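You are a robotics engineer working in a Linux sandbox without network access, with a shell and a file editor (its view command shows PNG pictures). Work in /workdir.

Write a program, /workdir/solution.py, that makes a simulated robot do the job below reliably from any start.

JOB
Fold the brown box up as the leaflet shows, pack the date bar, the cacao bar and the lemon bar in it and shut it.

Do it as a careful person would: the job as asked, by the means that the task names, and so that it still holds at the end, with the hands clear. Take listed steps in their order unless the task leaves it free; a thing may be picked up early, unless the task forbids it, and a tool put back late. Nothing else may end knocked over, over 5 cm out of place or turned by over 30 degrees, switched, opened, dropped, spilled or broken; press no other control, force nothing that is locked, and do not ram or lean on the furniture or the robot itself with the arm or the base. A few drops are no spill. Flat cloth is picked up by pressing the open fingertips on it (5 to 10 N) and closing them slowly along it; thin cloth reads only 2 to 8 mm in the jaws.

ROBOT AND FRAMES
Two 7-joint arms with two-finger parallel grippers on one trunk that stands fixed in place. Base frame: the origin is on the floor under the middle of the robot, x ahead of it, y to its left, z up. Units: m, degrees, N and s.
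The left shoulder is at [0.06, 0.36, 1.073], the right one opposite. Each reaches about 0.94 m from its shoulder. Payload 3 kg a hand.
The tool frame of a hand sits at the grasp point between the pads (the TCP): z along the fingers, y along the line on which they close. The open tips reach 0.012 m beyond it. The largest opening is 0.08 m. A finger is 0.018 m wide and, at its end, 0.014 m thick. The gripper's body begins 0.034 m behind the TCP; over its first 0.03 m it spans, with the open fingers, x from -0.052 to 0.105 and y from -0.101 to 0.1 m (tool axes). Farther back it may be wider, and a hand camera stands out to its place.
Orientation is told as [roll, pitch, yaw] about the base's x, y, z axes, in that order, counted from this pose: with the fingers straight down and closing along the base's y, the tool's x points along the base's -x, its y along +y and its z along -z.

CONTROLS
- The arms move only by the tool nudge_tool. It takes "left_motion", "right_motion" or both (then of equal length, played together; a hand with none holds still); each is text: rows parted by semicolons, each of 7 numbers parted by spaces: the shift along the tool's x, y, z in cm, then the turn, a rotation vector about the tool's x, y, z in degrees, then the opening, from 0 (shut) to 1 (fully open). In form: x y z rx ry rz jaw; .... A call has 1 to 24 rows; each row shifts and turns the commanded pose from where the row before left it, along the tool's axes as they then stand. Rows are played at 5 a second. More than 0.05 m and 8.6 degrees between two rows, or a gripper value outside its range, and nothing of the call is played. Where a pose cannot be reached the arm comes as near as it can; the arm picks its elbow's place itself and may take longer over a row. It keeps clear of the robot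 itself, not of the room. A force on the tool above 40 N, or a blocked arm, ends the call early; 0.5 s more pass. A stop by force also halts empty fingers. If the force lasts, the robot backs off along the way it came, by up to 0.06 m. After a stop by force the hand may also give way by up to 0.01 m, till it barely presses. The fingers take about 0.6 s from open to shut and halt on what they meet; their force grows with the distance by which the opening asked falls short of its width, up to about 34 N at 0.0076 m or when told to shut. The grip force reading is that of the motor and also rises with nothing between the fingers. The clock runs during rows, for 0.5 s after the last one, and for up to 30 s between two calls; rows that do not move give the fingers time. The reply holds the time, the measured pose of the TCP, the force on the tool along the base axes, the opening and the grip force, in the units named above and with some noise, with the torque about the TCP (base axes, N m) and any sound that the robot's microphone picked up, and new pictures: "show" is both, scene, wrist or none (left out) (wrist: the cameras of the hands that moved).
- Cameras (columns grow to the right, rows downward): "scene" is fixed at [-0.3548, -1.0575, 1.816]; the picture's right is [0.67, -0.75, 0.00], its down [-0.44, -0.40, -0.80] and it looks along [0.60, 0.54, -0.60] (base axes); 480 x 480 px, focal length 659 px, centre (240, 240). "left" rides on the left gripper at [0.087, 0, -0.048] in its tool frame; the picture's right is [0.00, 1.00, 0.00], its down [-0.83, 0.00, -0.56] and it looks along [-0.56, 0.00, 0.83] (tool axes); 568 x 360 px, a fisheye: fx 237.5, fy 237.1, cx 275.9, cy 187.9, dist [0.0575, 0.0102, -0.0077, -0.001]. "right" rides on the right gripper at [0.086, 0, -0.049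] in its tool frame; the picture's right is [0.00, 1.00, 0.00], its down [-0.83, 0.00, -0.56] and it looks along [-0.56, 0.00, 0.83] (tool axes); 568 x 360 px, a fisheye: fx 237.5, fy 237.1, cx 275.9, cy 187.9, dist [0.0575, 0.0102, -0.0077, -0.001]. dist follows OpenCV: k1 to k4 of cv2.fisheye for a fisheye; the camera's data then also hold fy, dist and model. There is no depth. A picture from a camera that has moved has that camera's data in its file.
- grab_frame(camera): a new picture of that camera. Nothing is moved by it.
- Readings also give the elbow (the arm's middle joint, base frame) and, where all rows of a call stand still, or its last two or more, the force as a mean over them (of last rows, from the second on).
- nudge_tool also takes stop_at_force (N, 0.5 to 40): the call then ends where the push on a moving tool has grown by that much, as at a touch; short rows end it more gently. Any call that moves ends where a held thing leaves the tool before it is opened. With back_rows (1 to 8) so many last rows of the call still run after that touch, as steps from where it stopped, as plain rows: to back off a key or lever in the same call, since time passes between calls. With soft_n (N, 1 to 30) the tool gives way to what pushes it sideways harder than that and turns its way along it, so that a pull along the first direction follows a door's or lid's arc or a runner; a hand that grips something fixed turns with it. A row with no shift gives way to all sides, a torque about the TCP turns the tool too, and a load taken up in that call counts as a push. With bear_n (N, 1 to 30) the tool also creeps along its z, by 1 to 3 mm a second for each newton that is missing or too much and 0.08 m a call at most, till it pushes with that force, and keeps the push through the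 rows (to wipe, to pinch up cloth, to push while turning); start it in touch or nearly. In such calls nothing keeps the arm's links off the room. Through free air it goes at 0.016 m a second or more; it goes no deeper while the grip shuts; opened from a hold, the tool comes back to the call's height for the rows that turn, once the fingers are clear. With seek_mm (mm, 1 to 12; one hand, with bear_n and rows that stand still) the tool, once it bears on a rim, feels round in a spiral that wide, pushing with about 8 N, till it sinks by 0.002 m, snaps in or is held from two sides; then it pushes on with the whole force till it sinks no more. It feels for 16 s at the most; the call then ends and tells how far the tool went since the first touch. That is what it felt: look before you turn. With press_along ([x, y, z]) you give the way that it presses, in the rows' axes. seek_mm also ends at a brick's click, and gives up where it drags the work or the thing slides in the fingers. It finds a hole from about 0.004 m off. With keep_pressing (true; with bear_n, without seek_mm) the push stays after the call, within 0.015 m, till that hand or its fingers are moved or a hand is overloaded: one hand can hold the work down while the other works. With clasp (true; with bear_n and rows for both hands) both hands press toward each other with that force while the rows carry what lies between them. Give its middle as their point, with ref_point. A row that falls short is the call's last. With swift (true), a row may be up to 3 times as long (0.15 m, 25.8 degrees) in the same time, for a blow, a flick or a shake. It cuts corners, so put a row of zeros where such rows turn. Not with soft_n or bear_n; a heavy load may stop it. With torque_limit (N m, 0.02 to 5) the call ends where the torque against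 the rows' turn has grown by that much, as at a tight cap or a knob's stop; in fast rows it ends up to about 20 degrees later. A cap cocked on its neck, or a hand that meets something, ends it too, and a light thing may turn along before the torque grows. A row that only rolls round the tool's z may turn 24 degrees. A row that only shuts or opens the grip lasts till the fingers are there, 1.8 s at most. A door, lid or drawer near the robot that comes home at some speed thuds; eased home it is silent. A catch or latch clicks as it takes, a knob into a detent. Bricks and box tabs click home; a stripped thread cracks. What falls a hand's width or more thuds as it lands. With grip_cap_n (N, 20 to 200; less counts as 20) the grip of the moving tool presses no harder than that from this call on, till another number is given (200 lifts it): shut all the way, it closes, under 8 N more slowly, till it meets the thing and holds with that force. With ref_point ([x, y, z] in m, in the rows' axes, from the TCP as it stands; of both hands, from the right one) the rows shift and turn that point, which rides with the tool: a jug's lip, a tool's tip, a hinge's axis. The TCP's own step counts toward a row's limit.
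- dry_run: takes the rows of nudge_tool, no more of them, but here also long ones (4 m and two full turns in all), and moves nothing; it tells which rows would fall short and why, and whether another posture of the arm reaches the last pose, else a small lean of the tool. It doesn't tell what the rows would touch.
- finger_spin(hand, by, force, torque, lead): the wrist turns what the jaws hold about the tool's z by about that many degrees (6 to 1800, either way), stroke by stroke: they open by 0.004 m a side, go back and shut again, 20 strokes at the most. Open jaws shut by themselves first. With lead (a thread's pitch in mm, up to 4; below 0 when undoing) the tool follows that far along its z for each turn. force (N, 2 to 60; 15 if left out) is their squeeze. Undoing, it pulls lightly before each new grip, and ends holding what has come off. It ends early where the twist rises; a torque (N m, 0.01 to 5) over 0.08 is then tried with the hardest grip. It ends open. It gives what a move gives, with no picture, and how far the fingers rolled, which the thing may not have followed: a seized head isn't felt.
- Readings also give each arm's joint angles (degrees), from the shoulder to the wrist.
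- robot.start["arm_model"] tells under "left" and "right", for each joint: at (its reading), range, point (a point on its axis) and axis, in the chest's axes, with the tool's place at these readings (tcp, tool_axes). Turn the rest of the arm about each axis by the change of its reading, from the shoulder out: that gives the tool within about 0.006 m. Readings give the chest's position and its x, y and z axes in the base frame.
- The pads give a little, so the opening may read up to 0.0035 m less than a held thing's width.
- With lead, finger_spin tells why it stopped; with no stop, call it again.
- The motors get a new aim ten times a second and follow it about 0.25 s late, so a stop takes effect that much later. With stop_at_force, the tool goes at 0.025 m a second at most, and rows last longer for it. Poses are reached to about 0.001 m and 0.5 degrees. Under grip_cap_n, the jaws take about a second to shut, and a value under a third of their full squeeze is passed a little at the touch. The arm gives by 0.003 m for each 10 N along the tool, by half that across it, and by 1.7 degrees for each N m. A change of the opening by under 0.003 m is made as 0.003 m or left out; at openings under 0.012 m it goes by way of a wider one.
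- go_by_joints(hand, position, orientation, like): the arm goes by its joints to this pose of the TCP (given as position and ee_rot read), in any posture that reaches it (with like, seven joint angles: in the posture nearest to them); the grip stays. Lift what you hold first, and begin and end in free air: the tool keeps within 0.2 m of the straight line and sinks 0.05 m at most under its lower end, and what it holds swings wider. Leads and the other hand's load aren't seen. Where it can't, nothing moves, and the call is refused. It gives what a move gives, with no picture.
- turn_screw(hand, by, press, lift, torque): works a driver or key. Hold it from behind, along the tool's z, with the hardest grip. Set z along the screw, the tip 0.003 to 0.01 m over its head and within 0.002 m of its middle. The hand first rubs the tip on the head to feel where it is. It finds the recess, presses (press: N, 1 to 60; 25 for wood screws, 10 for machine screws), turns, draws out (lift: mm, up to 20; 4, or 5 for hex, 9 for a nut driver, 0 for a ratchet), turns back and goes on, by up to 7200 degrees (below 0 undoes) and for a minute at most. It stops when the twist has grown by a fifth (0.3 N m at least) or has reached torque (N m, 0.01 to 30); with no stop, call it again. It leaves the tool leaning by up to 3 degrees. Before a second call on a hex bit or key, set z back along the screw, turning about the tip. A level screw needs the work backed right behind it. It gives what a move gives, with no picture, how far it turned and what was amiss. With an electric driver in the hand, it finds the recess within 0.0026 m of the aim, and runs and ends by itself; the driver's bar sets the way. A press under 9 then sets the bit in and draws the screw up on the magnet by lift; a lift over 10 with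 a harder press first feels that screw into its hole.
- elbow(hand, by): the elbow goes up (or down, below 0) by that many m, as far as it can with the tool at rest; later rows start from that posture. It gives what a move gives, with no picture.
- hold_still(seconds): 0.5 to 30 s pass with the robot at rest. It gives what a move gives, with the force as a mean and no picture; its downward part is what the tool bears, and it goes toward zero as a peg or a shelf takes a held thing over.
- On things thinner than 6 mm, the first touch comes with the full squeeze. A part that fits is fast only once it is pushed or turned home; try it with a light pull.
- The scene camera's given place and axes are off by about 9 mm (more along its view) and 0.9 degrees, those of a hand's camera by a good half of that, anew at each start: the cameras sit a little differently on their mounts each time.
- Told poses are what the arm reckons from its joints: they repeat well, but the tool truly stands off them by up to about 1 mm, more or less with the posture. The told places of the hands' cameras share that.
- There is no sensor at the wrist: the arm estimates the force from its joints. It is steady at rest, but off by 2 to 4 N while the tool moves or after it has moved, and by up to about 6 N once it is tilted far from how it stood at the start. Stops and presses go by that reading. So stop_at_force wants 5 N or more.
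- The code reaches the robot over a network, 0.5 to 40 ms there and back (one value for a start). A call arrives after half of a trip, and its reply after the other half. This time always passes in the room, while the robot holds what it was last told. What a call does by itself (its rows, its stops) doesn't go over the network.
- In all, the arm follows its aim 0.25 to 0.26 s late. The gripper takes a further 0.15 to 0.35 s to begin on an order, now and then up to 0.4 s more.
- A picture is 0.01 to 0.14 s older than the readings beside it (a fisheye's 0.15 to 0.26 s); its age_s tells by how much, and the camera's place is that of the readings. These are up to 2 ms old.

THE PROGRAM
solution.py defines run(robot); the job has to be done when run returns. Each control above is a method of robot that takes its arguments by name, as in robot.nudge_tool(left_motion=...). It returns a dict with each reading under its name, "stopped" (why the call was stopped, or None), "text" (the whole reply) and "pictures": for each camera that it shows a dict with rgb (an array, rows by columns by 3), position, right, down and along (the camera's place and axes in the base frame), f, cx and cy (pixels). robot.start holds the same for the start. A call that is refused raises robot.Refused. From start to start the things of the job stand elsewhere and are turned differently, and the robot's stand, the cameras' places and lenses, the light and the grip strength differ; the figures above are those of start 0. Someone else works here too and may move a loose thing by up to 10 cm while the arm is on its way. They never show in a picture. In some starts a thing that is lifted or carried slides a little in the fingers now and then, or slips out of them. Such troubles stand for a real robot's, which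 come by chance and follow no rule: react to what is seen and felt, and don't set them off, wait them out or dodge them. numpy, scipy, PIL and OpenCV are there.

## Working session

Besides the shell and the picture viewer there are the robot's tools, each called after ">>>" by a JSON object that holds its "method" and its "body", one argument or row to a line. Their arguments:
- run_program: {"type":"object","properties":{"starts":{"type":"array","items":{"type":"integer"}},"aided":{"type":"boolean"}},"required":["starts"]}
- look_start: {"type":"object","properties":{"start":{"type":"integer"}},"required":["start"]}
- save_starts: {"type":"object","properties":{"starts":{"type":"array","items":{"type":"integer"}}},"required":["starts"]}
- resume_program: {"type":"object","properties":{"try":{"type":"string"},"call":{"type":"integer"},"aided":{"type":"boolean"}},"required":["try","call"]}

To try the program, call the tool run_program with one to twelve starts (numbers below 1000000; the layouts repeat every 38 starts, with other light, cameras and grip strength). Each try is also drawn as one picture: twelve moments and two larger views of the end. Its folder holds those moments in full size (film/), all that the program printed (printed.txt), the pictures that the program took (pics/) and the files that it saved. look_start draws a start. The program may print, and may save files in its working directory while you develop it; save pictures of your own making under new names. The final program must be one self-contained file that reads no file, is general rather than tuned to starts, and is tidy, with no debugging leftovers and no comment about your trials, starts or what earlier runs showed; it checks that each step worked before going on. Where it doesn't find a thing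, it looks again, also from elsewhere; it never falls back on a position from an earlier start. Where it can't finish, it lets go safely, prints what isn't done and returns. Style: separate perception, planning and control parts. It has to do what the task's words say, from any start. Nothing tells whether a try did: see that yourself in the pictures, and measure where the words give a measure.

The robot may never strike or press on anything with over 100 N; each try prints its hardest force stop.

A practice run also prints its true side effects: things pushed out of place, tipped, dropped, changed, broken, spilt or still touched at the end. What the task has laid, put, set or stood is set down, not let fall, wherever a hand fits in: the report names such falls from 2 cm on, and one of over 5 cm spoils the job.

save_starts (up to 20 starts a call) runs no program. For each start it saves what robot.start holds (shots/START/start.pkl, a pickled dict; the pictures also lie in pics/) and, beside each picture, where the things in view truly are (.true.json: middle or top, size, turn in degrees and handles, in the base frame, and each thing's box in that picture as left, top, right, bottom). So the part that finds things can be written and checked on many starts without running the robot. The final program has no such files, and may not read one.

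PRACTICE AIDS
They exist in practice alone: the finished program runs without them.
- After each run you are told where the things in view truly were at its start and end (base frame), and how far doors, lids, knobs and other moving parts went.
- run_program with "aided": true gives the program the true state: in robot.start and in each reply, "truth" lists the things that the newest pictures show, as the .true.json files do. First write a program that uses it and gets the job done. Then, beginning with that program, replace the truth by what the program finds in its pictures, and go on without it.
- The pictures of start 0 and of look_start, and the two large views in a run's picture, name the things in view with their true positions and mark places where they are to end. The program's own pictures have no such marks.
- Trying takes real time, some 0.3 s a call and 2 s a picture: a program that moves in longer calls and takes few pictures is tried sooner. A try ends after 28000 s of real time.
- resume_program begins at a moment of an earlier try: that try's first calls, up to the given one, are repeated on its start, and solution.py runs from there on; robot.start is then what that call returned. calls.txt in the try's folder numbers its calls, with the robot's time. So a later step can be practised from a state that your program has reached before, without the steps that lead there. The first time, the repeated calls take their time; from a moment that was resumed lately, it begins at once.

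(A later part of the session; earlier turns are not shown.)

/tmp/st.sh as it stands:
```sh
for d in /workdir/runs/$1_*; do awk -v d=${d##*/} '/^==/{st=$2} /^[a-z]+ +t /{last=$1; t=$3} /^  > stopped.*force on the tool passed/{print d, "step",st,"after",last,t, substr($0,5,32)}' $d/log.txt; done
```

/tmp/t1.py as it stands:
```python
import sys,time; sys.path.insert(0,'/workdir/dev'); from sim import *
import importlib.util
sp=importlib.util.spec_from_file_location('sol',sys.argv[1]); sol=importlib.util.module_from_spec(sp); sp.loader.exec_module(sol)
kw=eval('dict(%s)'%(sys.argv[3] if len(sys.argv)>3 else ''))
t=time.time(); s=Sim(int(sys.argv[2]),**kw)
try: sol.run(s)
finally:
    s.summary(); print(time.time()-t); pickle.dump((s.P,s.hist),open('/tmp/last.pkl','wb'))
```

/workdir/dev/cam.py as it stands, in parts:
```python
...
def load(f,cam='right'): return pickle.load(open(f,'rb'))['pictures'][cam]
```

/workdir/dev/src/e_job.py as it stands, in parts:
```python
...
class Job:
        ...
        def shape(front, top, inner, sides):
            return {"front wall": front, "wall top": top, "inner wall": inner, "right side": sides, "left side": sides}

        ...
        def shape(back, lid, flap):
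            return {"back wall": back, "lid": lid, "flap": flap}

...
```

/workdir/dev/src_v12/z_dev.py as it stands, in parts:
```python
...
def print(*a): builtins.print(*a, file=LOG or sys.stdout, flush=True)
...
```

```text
truly, at the end (base frame, m): brown box middle [0.606, -0.143, 0.741], turned 163.0 degrees; date bar middle [0.552, -0.128, 0.752], turned 160.0 degrees; brown box inside top [0.605, -0.145, 0.743], turned 163.0 degrees; cacao bar middle [0.656, -0.157, 0.752], turned 166.0 degrees; lemon bar middle [0.605, -0.142, 0.752], turned 163.0 degrees; pothos cutting middle [0.669, 0.285, 0.824], turned -20.0 degrees; pothos cutting middle [0.723, 0.285, 0.824], turned 20.0 degrees; glass tube middle [0.669, 0.375, 0.813], turned -90.0 degrees; cutting holder middle [0.75, 0.285, 0.777], turned -90.0 degrees; pothos cutting middle [0.777, 0.285, 0.824], turned -5.0 degrees; glass tube middle [0.723, 0.375, 0.813], turned -90.0 degrees; brown box wall top middle [0.625, -0.077, 0.785], turned to 86.1 degrees (shut 90.0, open 0.0); brown box front wall middle [0.626, -0.074, 0.763], turned to 89.3 degrees (shut 90.0, open 0.0); brown box inner wall middle [0.624, -0.081, 0.764], turned to 92.9 degrees (shut 90.0, open 0.0); brown box right side middle [0.527, -0.12, 0.763], turned to 89.7 degrees (shut 90.0, open 0.0); brown box right lid wing middle [0.53, -0.125, 0.765], turned to 88.1 degrees (shut 90.0, open 0.0)
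truly, parts that move: brown box right back ear turns from 90 (shut) to 0 (open) degrees: 0 at the start, -1.8 to 172 on the way, 89.4 at the end; brown box right side turns from 90 (shut) to 0 (open) degrees: 0 at the start, 0 to 135.4 on the way, 89.7 at the end; brown box right lid wing turns from 90 (shut) to 0 (open) degrees: 0 at the start, 0 to 172 on the way, 88.1 at the end; brown box right front ear turns from 90 (shut) to 0 (open) degrees: -0 at the start, -1.8 to 172 on the way, 89.5 at the end; brown box back wall turns from 90 (shut) to 0 (open) degrees: -0 at the start, -1.2 to 90.7 on the way, 87.9 at the end; brown box lid turns from 90 (shut) to 0 (open) degrees: 0 at the start, -2.8 to 94.8 on the way, 94.8 at the end; brown box front wall turns from 90 (shut) to 0 (open) degrees: -0 at the start, -0.1 to 92.6 on the way, 89.3 at the end; brown box wall top turns from 90 (shut) to 0 (open) degrees: -0 at the start, -0 to 98.1 on the way, 86.1 at the end

start 132: the program ran to its end; ended at 744 s after 391 calls; force stops 0; side effects: none; picture: runs/046_start132/film.png
truly, at the start (base frame, m): brown box middle [0.71, -0.234, 0.741], turned -179.0 degrees; date bar middle [0.574, 0.028, 0.749], turned -10.0 degrees; brown box inside top [0.71, -0.236, 0.743], turned -179.0 degrees; cacao bar middle [0.681, 0.022, 0.749], turned -45.0 degrees; lemon bar middle [0.831, 0.007, 0.749], turned -70.0 degrees; pothos cutting middle [0.669, 0.185, 0.824], turned -20.0 degrees; glass tube middle [0.669, 0.275, 0.813], turned -90.0 degrees; pothos cutting middle [0.723, 0.185, 0.824], turned 20.0 degrees; glass tube middle [0.723, 0.275, 0.813], turned -90.0 degrees; pothos cutting middle [0.777, 0.185, 0.824], turned -5.0 degrees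; brown box right side middle [0.607, -0.236, 0.741], turned to 0.0 degrees (shut 90.0, open 0.0); cutting holder middle [0.75, 0.185, 0.777], turned -90.0 degrees; brown box right back ear middle [0.61, -0.329, 0.741], turned to 0.0 degrees (shut 90.0, open 0.0); glass tube middle [0.777, 0.275, 0.813], turned -90.0 degrees; brown box right front ear middle [0.605, -0.141, 0.741], turned to -0.0 degrees (shut 90.0, open 0.0); tube holder middle [0.75, 0.275, 0.755], turned -90.0 degrees
truly, at the end (base frame, m): brown box middle [0.604, -0.144, 0.741], turned 163.0 degrees; date bar middle [0.554, -0.128, 0.752], turned -18.0 degrees; brown box inside top [0.604, -0.146, 0.743], turned 163.0 degrees; cacao bar middle [0.653, -0.162, 0.752], turned -16.0 degrees; lemon bar middle [0.604, -0.144, 0.752], turned -17.0 degrees; pothos cutting middle [0.669, 0.185, 0.824], turned -20.0 degrees; glass tube middle [0.669, 0.275, 0.813], turned -90.0 degrees; pothos cutting middle [0.723, 0.185, 0.824], turned 20.0 degrees; glass tube middle [0.723, 0.275, 0.813], turned -90.0 degrees; cutting holder middle [0.75, 0.185, 0.777], turned -90.0 degrees; pothos cutting middle [0.777, 0.185, 0.824], turned -5.0 degrees; glass tube middle [0.777, 0.275, 0.813], turned -90.0 degrees; tube holder middle [0.75, 0.275, 0.755], turned -90.0 degrees; brown box wall top middle [0.624, -0.079, 0.785], turned to 88.7 degrees (shut 90.0, open 0.0); brown box front wall middle [0.625, -0.075, 0.763], turned to 89.3 degrees (shut 90.0, open 0.0); brown box inner wall middle [0.623, -0.082, 0.763], turned to 90.4 degrees (shut 90.0, open 0.0)
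truly, parts that move: brown box right side turns from 90 (shut) to 0 (open) degrees: 0 at the start, 0 to 133 on the way, 89.6 at the end; brown box right back ear turns from 90 (shut) to 0 (open) degrees: 0 at the start, -0.1 to 172 on the way, 89.4 at the end; brown box right front ear turns from 90 (shut) to 0 (open) degrees: -0 at the start, -0 to 172 on the way, 89.5 at the end; brown box back wall turns from 90 (shut) to 0 (open) degrees: -0 at the start, -1.4 to 90.6 on the way, 87.9 at the end; brown box front wall turns from 90 (shut) to 0 (open) degrees: -0 at the start, -0.1 to 92.6 on the way, 89.3 at the end; brown box wall top turns from 90 (shut) to 0 (open) degrees: -0 at the start, -0 to 98.1 on the way, 88.7 at the end; brown box left side turns from 90 (shut) to 0 (open) degrees: 0 at the start, 0 to 137 on the way, 89.6 at the end; brown box left back ear turns from 90 (shut) to 0 (open) degrees: 0 at the start, -4.3 to 172 on the way, 90.5 at the end

start 133: the program ran to its end; ended at 767 s after 399 calls; force stops 0; side effects: none; picture: runs/046_start133/film.png
truly, at the start (base frame, m): brown box middle [0.642, -0.173, 0.741], turned -177.0 degrees; date bar middle [0.815, 0.136, 0.749], turned -36.0 degrees; brown box inside top [0.642, -0.175, 0.743], turned -177.0 degrees; cacao bar middle [0.638, 0.212, 0.749], turned 73.0 degrees; lemon bar middle [0.629, 0.1, 0.749], turned -161.0 degrees; pothos cutting middle [0.669, 0.285, 0.824], turned -20.0 degrees; pothos cutting middle [0.723, 0.285, 0.824], turned 20.0 degrees; pothos cutting middle [0.777, 0.285, 0.824], turned -5.0 degrees; glass tube middle [0.669, 0.375, 0.813], turned -90.0 degrees; cutting holder middle [0.75, 0.285, 0.777], turned -90.0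 degrees; glass tube middle [0.723, 0.375, 0.813], turned -90.0 degrees; pothos cutting middle [0.831, 0.285, 0.824], turned 10.0 degrees; glass tube middle [0.777, 0.375, 0.813], turned -90.0 degrees; brown box right back ear middle [0.544, -0.271, 0.741], turned to 0.0 degrees (shut 90.0, open 0.0); brown box right side middle [0.539, -0.179, 0.741], turned to 0.0 degrees (shut 90.0, open 0.0); brown box back wall middle [0.647, -0.266, 0.741], turned to -0.0 degrees (shut 90.0, open 0.0)
truly, at the end (base frame, m): brown box middle [0.606, -0.142, 0.741], turned 163.0 degrees; date bar middle [0.556, -0.129, 0.752], turned -17.0 degrees; brown box inside top [0.605, -0.143, 0.743], turned 163.0 degrees; cacao bar middle [0.656, -0.159, 0.752], turned -14.0 degrees; lemon bar middle [0.607, -0.141, 0.752], turned 163.0 degrees; pothos cutting middle [0.669, 0.285, 0.824], turned -20.0 degrees; pothos cutting middle [0.723, 0.285, 0.824], turned 20.0 degrees; glass tube middle [0.669, 0.375, 0.813], turned -90.0 degrees; cutting holder middle [0.75, 0.285, 0.777], turned -90.0 degrees; pothos cutting middle [0.777, 0.285, 0.824], turned -5.0 degrees; brown box wall top middle [0.625, -0.076, 0.785], turned to 87.0 degrees (shut 90.0, open 0.0); brown box front wall middle [0.626, -0.073, 0.763], turned to 89.3 degrees (shut 90.0, open 0.0); brown box inner wall middle [0.624, -0.08, 0.764], turned to 92.0 degrees (shut 90.0, open 0.0); brown box right side middle [0.528, -0.118, 0.763], turned to 89.7 degrees (shut 90.0, open 0.0); pothos cutting middle [0.831, 0.285, 0.824], turned 10.0 degrees; tube holder middle [0.75, 0.375, 0.755], turned -90.0 degrees
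truly, parts that move: brown box right back ear turns from 90 (shut) to 0 (open) degrees: 0 at the start, -0.5 to 172 on the way, 89.4 at the end; brown box right side turns from 90 (shut) to 0 (open) degrees: 0 at the start, 0 to 134.4 on the way, 89.7 at the end; brown box back wall turns from 90 (shut) to 0 (open) degrees: -0 at the start, -1.3 to 90.6 on the way, 87.3 at the end; brown box inner wall turns from 90 (shut) to 0 (open) degrees: 0 at the start, 0 to 108.5 on the way, 92 at the end; brown box right front ear turns from 90 (shut) to 0 (open) degrees: -0 at the start, -0.5 to 172 on the way, 89.5 at the end; brown box left side turns from 90 (shut) to 0 (open) degrees: 0 at the start, 0 to 136.8 on the way, 89.5 at the end; brown box left back ear turns from 90 (shut) to 0 (open) degrees: 0 at the start, -4 to 172 on the way, 89.7 at the end; brown box front wall turns from 90 (shut) to 0 (open) degrees: -0 at the start, -0 to 91.9 on the way, 89.3 at the end
```

```bash
cd /workdir/runs; cp /workdir/dev/final_043.py /workdir/solution.py; bash /tmp/st.sh 046; for s in 125 127; do echo "# $s"; awk '/^== 6/,/^== 7/' 046_start$s/log.txt | grep -E "LOOK|areas|stopped" | cut -c1-170 | head -14; done; echo; for d in 046_*; do awk '/^== 6/,/^== 7/' $d/log.txt | grep -E "areas \[ *0\. +-?[0-9]+\.\]" | sed 's/.*areas//; s/;.*//' | tr '\n' ' '; echo; done; echo "# 129"; awk '/^== 8/,0' 046_start129/log.txt | cut -c1-500; grep -E "CAL|BARS" 046_start129/log.txt | cut -c1-400
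```

```text
046_start126 step 1 after pressed 47.4 stopped in row 3 (right hand): t
046_start127 step 5 after freed 395.5 stopped in row 7 (left hand): th
046_start127 step 5 after freed 534.4 stopped in row 8 (left hand): th
# 125
    LOOK t 410 (712.4, -197.4, -269.1 deg) err(0.4 2.6 0.9)
      . GOAL lid (711.0, -200.0, 90.0 deg) ; areas [0.] ; share 0.97
    LOOK t 437 (714.3, -200.8, -270.3 deg) err(0.3 2.2 0.7)
      . areas [ 0. 40.] ; share 0.92
    LOOK t 463 (716.2, -203.6, -271.2 deg) err(0.2 2.4 0.8)
      . GOAL lid (711.0, -200.0, 90.0 deg) ; areas [  0. 191.] ; share 0.92
    LOOK t 489 (717.3, -205.3, -272.0 deg) err(0.3 2.7 -0.0)
      . GOAL lid (711.0, -200.0, 90.0 deg) ; areas [  0. 262.] ; share 0.93
    LOOK t 514 (712.5, -198.3, -269.0 deg) err(0.5 2.7 1.0)
      . GOAL lid (711.0, -200.0, 90.0 deg) ; UNWOUND left [3.7, -7.3, 18.3, 137.9, 3.4, 49.1, 19.9] ; areas [0.] ; share 0.93
    LOOK t 541 (714.0, -200.1, -269.9 deg) err(1.0 2.9 0.1)
      . areas [ 0. 74.] ; share 0.92
    LOOK t 567 (715.5, -201.8, -270.5 deg) err(1.5 2.2 0.5)
      . GOAL lid (711.0, -200.0, 90.0 deg) ; areas [  0. 158.] ; share 0.90
# 127
    LOOK t 715 (711.3, -264.5, 89.8 deg) err(0.3 0.5 -0.2)
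      . GOAL lid (711.0, -264.4, 90.0 deg) ; areas [0.] ; share 0.99
    LOOK t 741 (712.2, -265.7, 89.4 deg) err(0.2 0.3 0.4)
      . areas [  0. 141.] ; share 0.95
    LOOK t 767 (712.8, -266.4, 89.1 deg) err(0.8 0.6 0.1)
      . GOAL lid (711.0, -264.4, 90.0 deg) ; areas [  0. 221.] ; share 0.94
    LOOK t 793 (714.0, -268.0, 88.6 deg) err(1.0 1.0 -0.4)
      . GOAL lid (711.0, -264.4, 90.0 deg) ; areas [  0. 264.] ; share 0.93
    LOOK t 819 (715.4, -269.9, 87.9 deg) err(1.4 0.1 -0.1)
      . GOAL lid (711.0, -264.4, 90.0 deg) ; areas [  0. 251.] ; share 0.92
    LOOK t 845 (715.4, -270.1, 87.8 deg) err(1.4 0.9 -0.2)
      . GOAL lid (711.0, -264.4, 90.0 deg) ; areas [  0. 258.] ; share 0.90

 [   0. -106.]  
 [   0. -165.]  
 [   0. -291.]  
 [ 0. 40.]   [  0. 191.]   [  0. 262.]   [ 0. 74.]   [  0. 158.]  
 [   0. -292.]  
 [  0. 141.]   [  0. 221.]   [  0. 264.]   [  0. 251.]   [  0. 258.]  
 [   0. -338.]  
 [   0. -224.]  
 [   0. -276.]  
 [   0. -580.]  
 [   0. -228.]  
 [   0. -194.]  
# 129
== 8 packing the bars t 516.8
    BARS d(682.5, 99.5, 10.0 deg)e(1.5 -0.5 -1) c(725.0, 198.0, 84.5 deg)e(2.0 1.0 -0) l(855.5, 144.5, 21.5 deg)e(-0.5 1.5 -2)
      . d 1.48 0.26 (682.5, 99.0, 10.0 deg) ; d 1.48 0.25 (683.0, 99.0, 10.0 deg) ; d 1.49 0.26 (682.5, 99.5, 10.0 deg) ; d 1.47 0.3 (680.5, 100.0, 10.0 deg) ; d 1.48 0.29 (681.0, 100.0, 10.0 deg) ; d 1.47 0.28 (681.5, 99.5, 10.0 deg) ; d 1.46 0.3 (681.5, 99.0, 10.0 deg) ; c 1.3 0.28 (726.5, 197.5, 84.5 deg) ; c 1.3 0.28 (726.5, 197.5, 82.5 deg) ; c 1.3 0.28 (726.5, 197.5, 84.5 deg) ; c 1.3 0.29 (725.5, 197.0, 83.0 deg) ; c 1.18 0.3 (725.0, 196.5, 83.0 deg) ; c 1.38 0.34 (725.0, 198.5, 84.5 deg)
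TROUBLE the date bar cannot be reached
    BARS d(682.0, 98.5, 10.0 deg)e(1.0 -1.5 -1) c(725.5, 198.5, 83.0 deg)e(2.5 1.5 -2) l(855.5, 144.5, 24.5 deg)e(-0.5 1.5 2)
      . areas [0.] ; share 0.70 ; edge votes 286.0 ; CAL [0.94 0.91 0.9  0.9  0.97] [[1.0, -3.0, -1.0, 0.2, -0.1, -0.3], [7.6, 3.2, -8.9, -0.2, 0.0, -0.5]] (717.1, -180.8, -179.2 deg) 530.0 ; d 1.51 0.26 (681.5, 99.0, 10.0 deg) ; d 1.51 0.26 (682.0, 98.5, 10.0 deg) ; d 1.51 0.26 (681.5, 99.5, 10.0 deg) ; d 1.47 0.29 (680.5, 100.0, 10.0 deg) ; d 1.46 0.28 (681.0, 100.0, 10.0 deg) ; d 1.46 0.29 (680
    BARS d(682.5, 99.5, 10.0 deg)e(1.5 -0.5 -1) c(725.0, 198.0, 84.5 deg)e(2.0 1.0 -0) l(855.5, 144.5, 21.5 deg)e(-0.5 1.5 -2)
```

```bash
cd /workdir/runs; python3 - <<'E'
import glob,re,collections,numpy as np
M=collections.defaultdict(list)
for d in sorted(glob.glob('04[06]_start*')):
    st=None;k=0
    for l in open(d+'/log.txt'):
        if l.startswith('=='): st=l.split()[1]; k=0
        for m in re.findall(r'areas \[([^\]]*)\]',l):
            v=np.array(m.split(),float)
            if len(v)>1: M[(st,len(v))].append(v[1:].max())
for k,v in M.items(): print(k,len(v),'largest rival', np.sort(v)[::-1][:9], 'median',np.median(v))
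E
cat /workdir/dev/t1.py; ls 046_start129/pics/*.png | tail -5; sed -n 1,40p /workdir/dev/off.py
```

```text
('1', 3) 24 largest rival [-2405. -2428. -2510. -2525. -2526. -2540. -2550. -2604. -2604.] median -2705.0
('2', 3) 24 largest rival [-2578. -2673. -2788. -2821. -2869. -2877. -2915. -2923. -2931.] median -2961.5
('3', 3) 97 largest rival [ 317.  -73. -240. -249. -457. -468. -472. -483. -493.] median -801.0
('4', 2) 24 largest rival [-4730. -5303. -5858. -6031. -6060. -6115. -6150. -6286. -6322.] median -6402.5
('5', 4) 32 largest rival [ 10889.   9902.   8754.   8188.   7298.   2951.   2935.   2718. -15063.] median -15464.0
('6', 2) 32 largest rival [264. 262. 258. 251. 221. 191. 158. 141.  74.] median -216.5
('6', 3) 48 largest rival [ 1365.   970.   677.   187. -2377. -2435. -2440. -2448. -2449.] median -2522.5
('7', 2) 22 largest rival [ -7752. -10730. -11584. -11933. -11992. -12153. -12760. -13267. -13440.] median -14048.5
('9', 9) 21 largest rival [-1787. -1813. -1858. -1895. -1911. -1912. -1946. -1955. -1987.] median -2052.0
from off import *
from multiprocessing import Pool
import sys
bends=scene('030_start8',8).bends
def work(run):
    try:
        ks=[k for k in (8,1) if os.path.exists(f'/workdir/runs/{run}/state_{k}.pkl')]
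        if not ks: return None
        sc=scene(run,ks[0]); sc.packed=[]
        P=pics(run,'left'); pos=np.array([json.load(open(p[:-4]+'.json'))['position'] for p in P])
        idx=[i for i in range(len(P)-2) if abs(pos[i][0]-.57)<.004 and abs(pos[i][1])<.004 and abs(pos[i+1][1]-.15)<.004]
        i=idx[1] if ks[0]==8 and len(idx)>1 else idx[0]
        if i==idx[0]: sc=scene(run,1)
        views=[sc.view('left',png(p)) for p in P[i:i+3]]
        for n in S.BAR_NAMES: sc.find_bar(views,n)
        sc.chart_clutter(views)
        if i==idx[0]: sc.bends=bends; sc.box=S.station(sc,'pack')
        return run,dict(clutter=sc.clutter,bars={n:(*b.xy,b.yaw) for n,b in sc.bars.items()},box=(*sc.box.xy,sc.box.yaw),bends=sc.bends,edge=sc.edge,im=cmap(sc,views),first=i==idx[0])
    except Exception as e: print(run,repr(e))
runs=sorted(os.path.basename(r) for a in sys.argv[1:] for r in glob.glob('/workdir/runs/%s_start*'%a))
keep=pickle.load(open('/tmp/keep2.pkl','rb')) if os.path.exists('/tmp/keep2.pkl') else {}
keep.update(r for r in Pool(4).map(work,runs) if r)
pickle.dump(keep,open('/tmp/keep2.pkl','wb')); print(len(keep))
046_start129/pics/292_right.png
046_start129/pics/307_right.png
046_start129/pics/313_left.png
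046_start129/pics/316_left.png
046_start129/pics/319_left.png
from vis import *
import os
def scene(run,k):
    aim,post,s=pickle.load(open(f'/workdir/runs/{run}/state_{k}.pkl','rb')); sc=S.Scene(); s['box']=s['box'] and S.Place(*s['box']); s['bars']={n:S.Place(*b) for n,b in s['bars'].items()}; sc.__dict__.update(s); return sc
def pics(run,hand): return sorted(glob.glob(f'/workdir/runs/{run}/pics/*_{hand}.png'))
def cmap(sc,views):
    ch=sc.chart; top=[v.sample(v.rgb,ch.points)*(v.sample(v.valid,ch.points)[...,None]*.6+.4) for v in views]
    im=top[-1][...,::-1].astype(np.uint8).copy(); im[sc.clutter>0]=im[sc.clutter>0]*.4+np.array([0,0,150])
    im[ch.paint([S.bar_block(b) for b in sc.bars.values()])]=(0,255,0)
    return cv2.resize(np.rot90(im)[:,::-1].copy(),None,fx=1.6,fy=1.6,interpolation=cv2.INTER_NEAREST)
```

```bash
cd /workdir/dev; export OMP_NUM_THREADS=1; cat vis.py | head -20; python3 t1.py 040 046; python3 - <<'E'
import pickle,cv2,numpy as np
K=pickle.load(open('/tmp/keep2.pkl','rb'))
a,b=K['046_start129']['im'],K['040_start53']['im']
ims=[cv2.imread('/workdir/runs/046_start129/pics/%d_left.png'%i) for i in (313,316,319)]
top=np.hstack([a,b]); bot=np.hstack(ims); 
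W=max(top.shape[1],bot.shape[1]); pad=lambda x:np.pad(x,((0,0),(0,W-x.shape[1]),(0,0)))
cv2.imwrite('/tmp/c.png',np.vstack([pad(top),pad(bot)]))
E
```

```text
import sys,types,json,pickle,glob,numpy as np,cv2
sys.path.insert(0,'/workdir/dev')
S=types.ModuleType('S'); exec(compile(open('/workdir/dev/src/a_base.py').read()+open('/workdir/dev/src/b_see.py').read()+open('/workdir/dev/src/c_plan.py').read(),'S','exec'),S.__dict__); DBG=[]; S.debug=lambda *a:DBG.append(a)
from layouts import layout
def pic(s,cam): return pickle.load(open(f'/workdir/shots/{s}/start.pkl','rb'))['pictures'][cam]
def png(f):
    p=json.load(open(f[:-4]+'.json')); p['rgb']=cv2.imread(f)[...,::-1].copy(); return p
def sheet(ims,n,name='a'):
    ims=list(ims)
    while len(ims)%n: ims.append(ims[0]*0)
    cv2.imwrite(f'/workdir/dev/v/{name}.png',np.vstack([np.hstack(ims[i:i+n]) for i in range(0,len(ims),n)]))
def overlay(v,solids,scale=1,col=(0,255,0),im=None):
    if im is None: im=cv2.resize(v.rgb[...,::-1].astype(np.uint8),None,fx=scale,fy=scale,interpolation=cv2.INTER_CUBIC)
    for c in solids:
        f=v.cast(c); h=f[cv2.convexHull(f[:,:2].astype(np.float32),returnPoints=False)[:,0]]
        P=np.vstack([np.linspace(a,b,8) for a,b in zip(h,np.roll(h,-1,0))]); cv2.polylines(im,[np.round(((v.pixels(P)+.5)*scale-.5)*16).astype(np.int32)],True,col,1,cv2.LINE_AA,4)
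    return im
53
```

View /tmp/c.png

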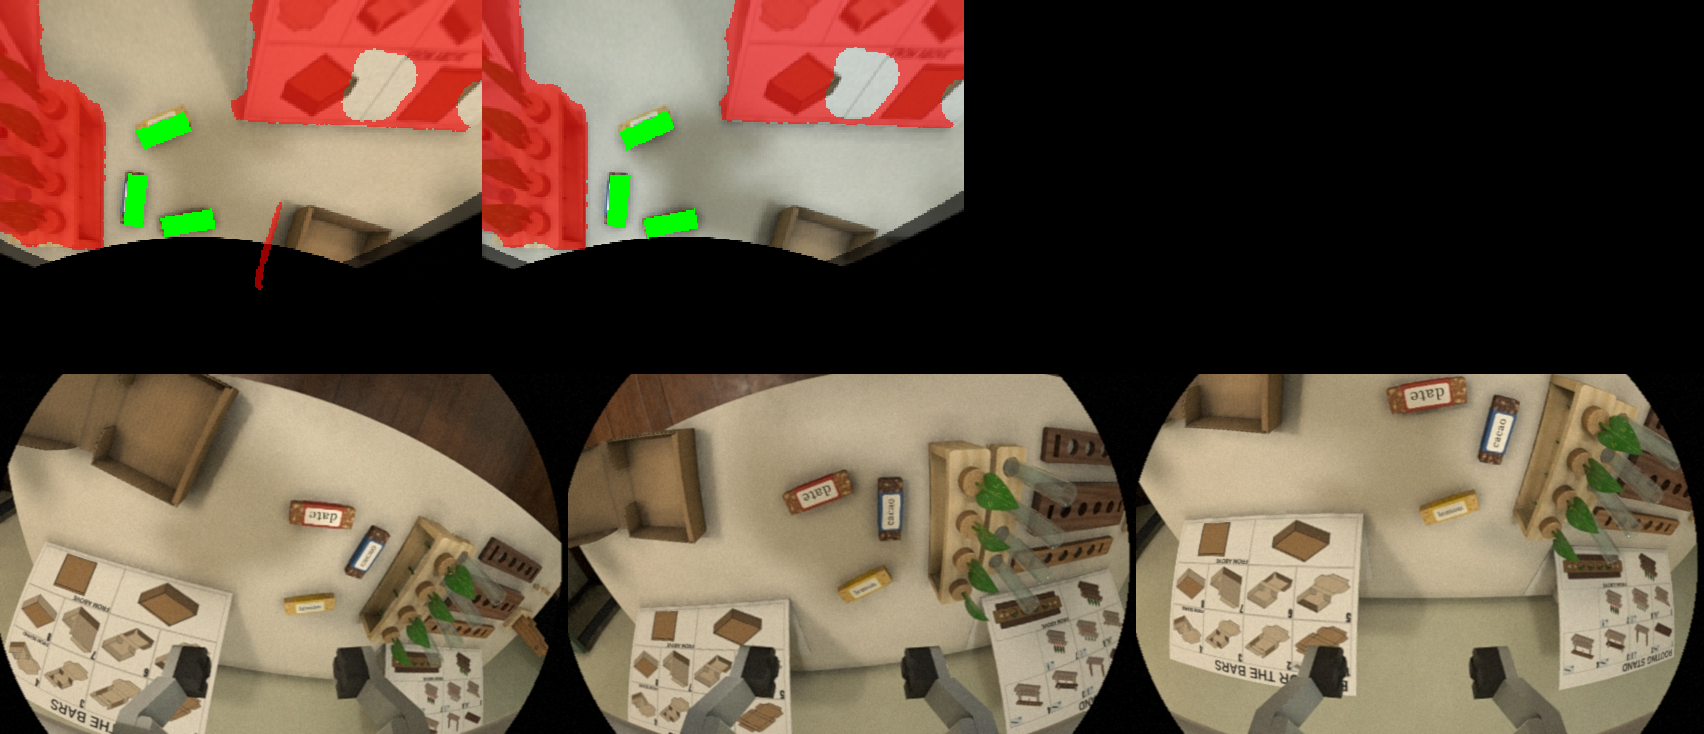

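```bash
cd /workdir; ls dev dev/src; wc -l dev/src/*.py; cat dev/src/a_base.py
```

```text
dev:
cam.py
col.py
col2.py
dill_lite.py
e1.py
e2.py
e3.py
e4.py
e5.py
film.py
final_043.py
gap.py
kin.py
lay.py
layouts.py
lib0.py
lib1.py
loc.py
off.py
probe.py
reach.py
sim.py
sim_v1.py
sol_032.py
src
src_v1
src_v10
src_v11
src_v12
src_v2
src_v3
src_v4
src_v5
src_v6
src_v7
src_v8
src_v9
sub.py
t.py
t1.py
t2.py
t3.py
t4.py
t5.py
top.py
v
vis.py
x1.py
x2.py
x3.py

dev/src:
a_base.py
b_aid.py
b_see.py
c_plan.py
d_ctrl.py
e_job.py
z_dev.py
   71 dev/src/a_base.py
   20 dev/src/b_aid.py
  437 dev/src/b_see.py
  391 dev/src/c_plan.py
  132 dev/src/d_ctrl.py
  477 dev/src/e_job.py
   82 dev/src/z_dev.py
 1610 total
"""Fold a roll-end mailer box, pack three bars in it and shut it."""
import re
from itertools import islice, product

import cv2
import numpy as np
from scipy.spatial.transform import Rotation

# Lengths are in mm and angles in degrees throughout; heights count from the table top.
# Box frame: origin under the middle of the base, +y toward the lid, +x toward the right side.
HANDS = ("left", "right")
TABLE_Z = 740.0
DOWN = np.diag([-1.0, 1.0, -1.0])
CARD = 3.0
SIDE_X, SIDE_L = 81.5, 43.5
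EAR_Y = 68.3
WALL_Y, WALL_L, TOP_L, INNER_L = 71.5, 43.5, 6.5, 40.5
BACK_L, LID_L = 43.1, 132.8
WING_X, WING_L = 77.0, 36.0
FLAP_Y, FLAP_L = 247.4, 35.6
SIDES = {1: "right", -1: "left"}
BAR_W, BAR_L, BAR_H, WRAPPER_L = 34.0, 95.0, 19.0, 55.0
BAR_NAMES = ("date", "cacao", "lemon")


class Trouble(Exception):
    """A step that cannot be carried out."""


class Halt(Trouble):
    """A motion that had to be broken off."""


def unit(angle):
    return np.array([np.cos(np.radians(angle)), np.sin(np.radians(angle))])


def wrap(angle, centre=0.0, period=360.0):
    return (angle - centre + period / 2) % period - period / 2 + centre


def turn(vector):
    return Rotation.from_rotvec(vector, degrees=True).as_matrix()


def other(hand):
    return "left" if hand == "right" else "right"


class Place:
    """A pose on the table."""

    def __init__(self, x, y, yaw):
        self.xy = np.array([x, y], float)
        self.yaw = float(yaw)
        self.axes = turn([0, 0, yaw])

    def world(self, points):
        points = np.asarray(points, float)
        n = points.shape[-1]
        return points @ self.axes[:n, :n].T + np.append(self.xy, 0)[:n]

    def local(self, points):
        points = np.asarray(points, float)
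        n = points.shape[-1]
        return (points - np.append(self.xy, 0)[:n]) @ self.axes[:n, :n]


ROOM = Place(0, 0, 0)
```

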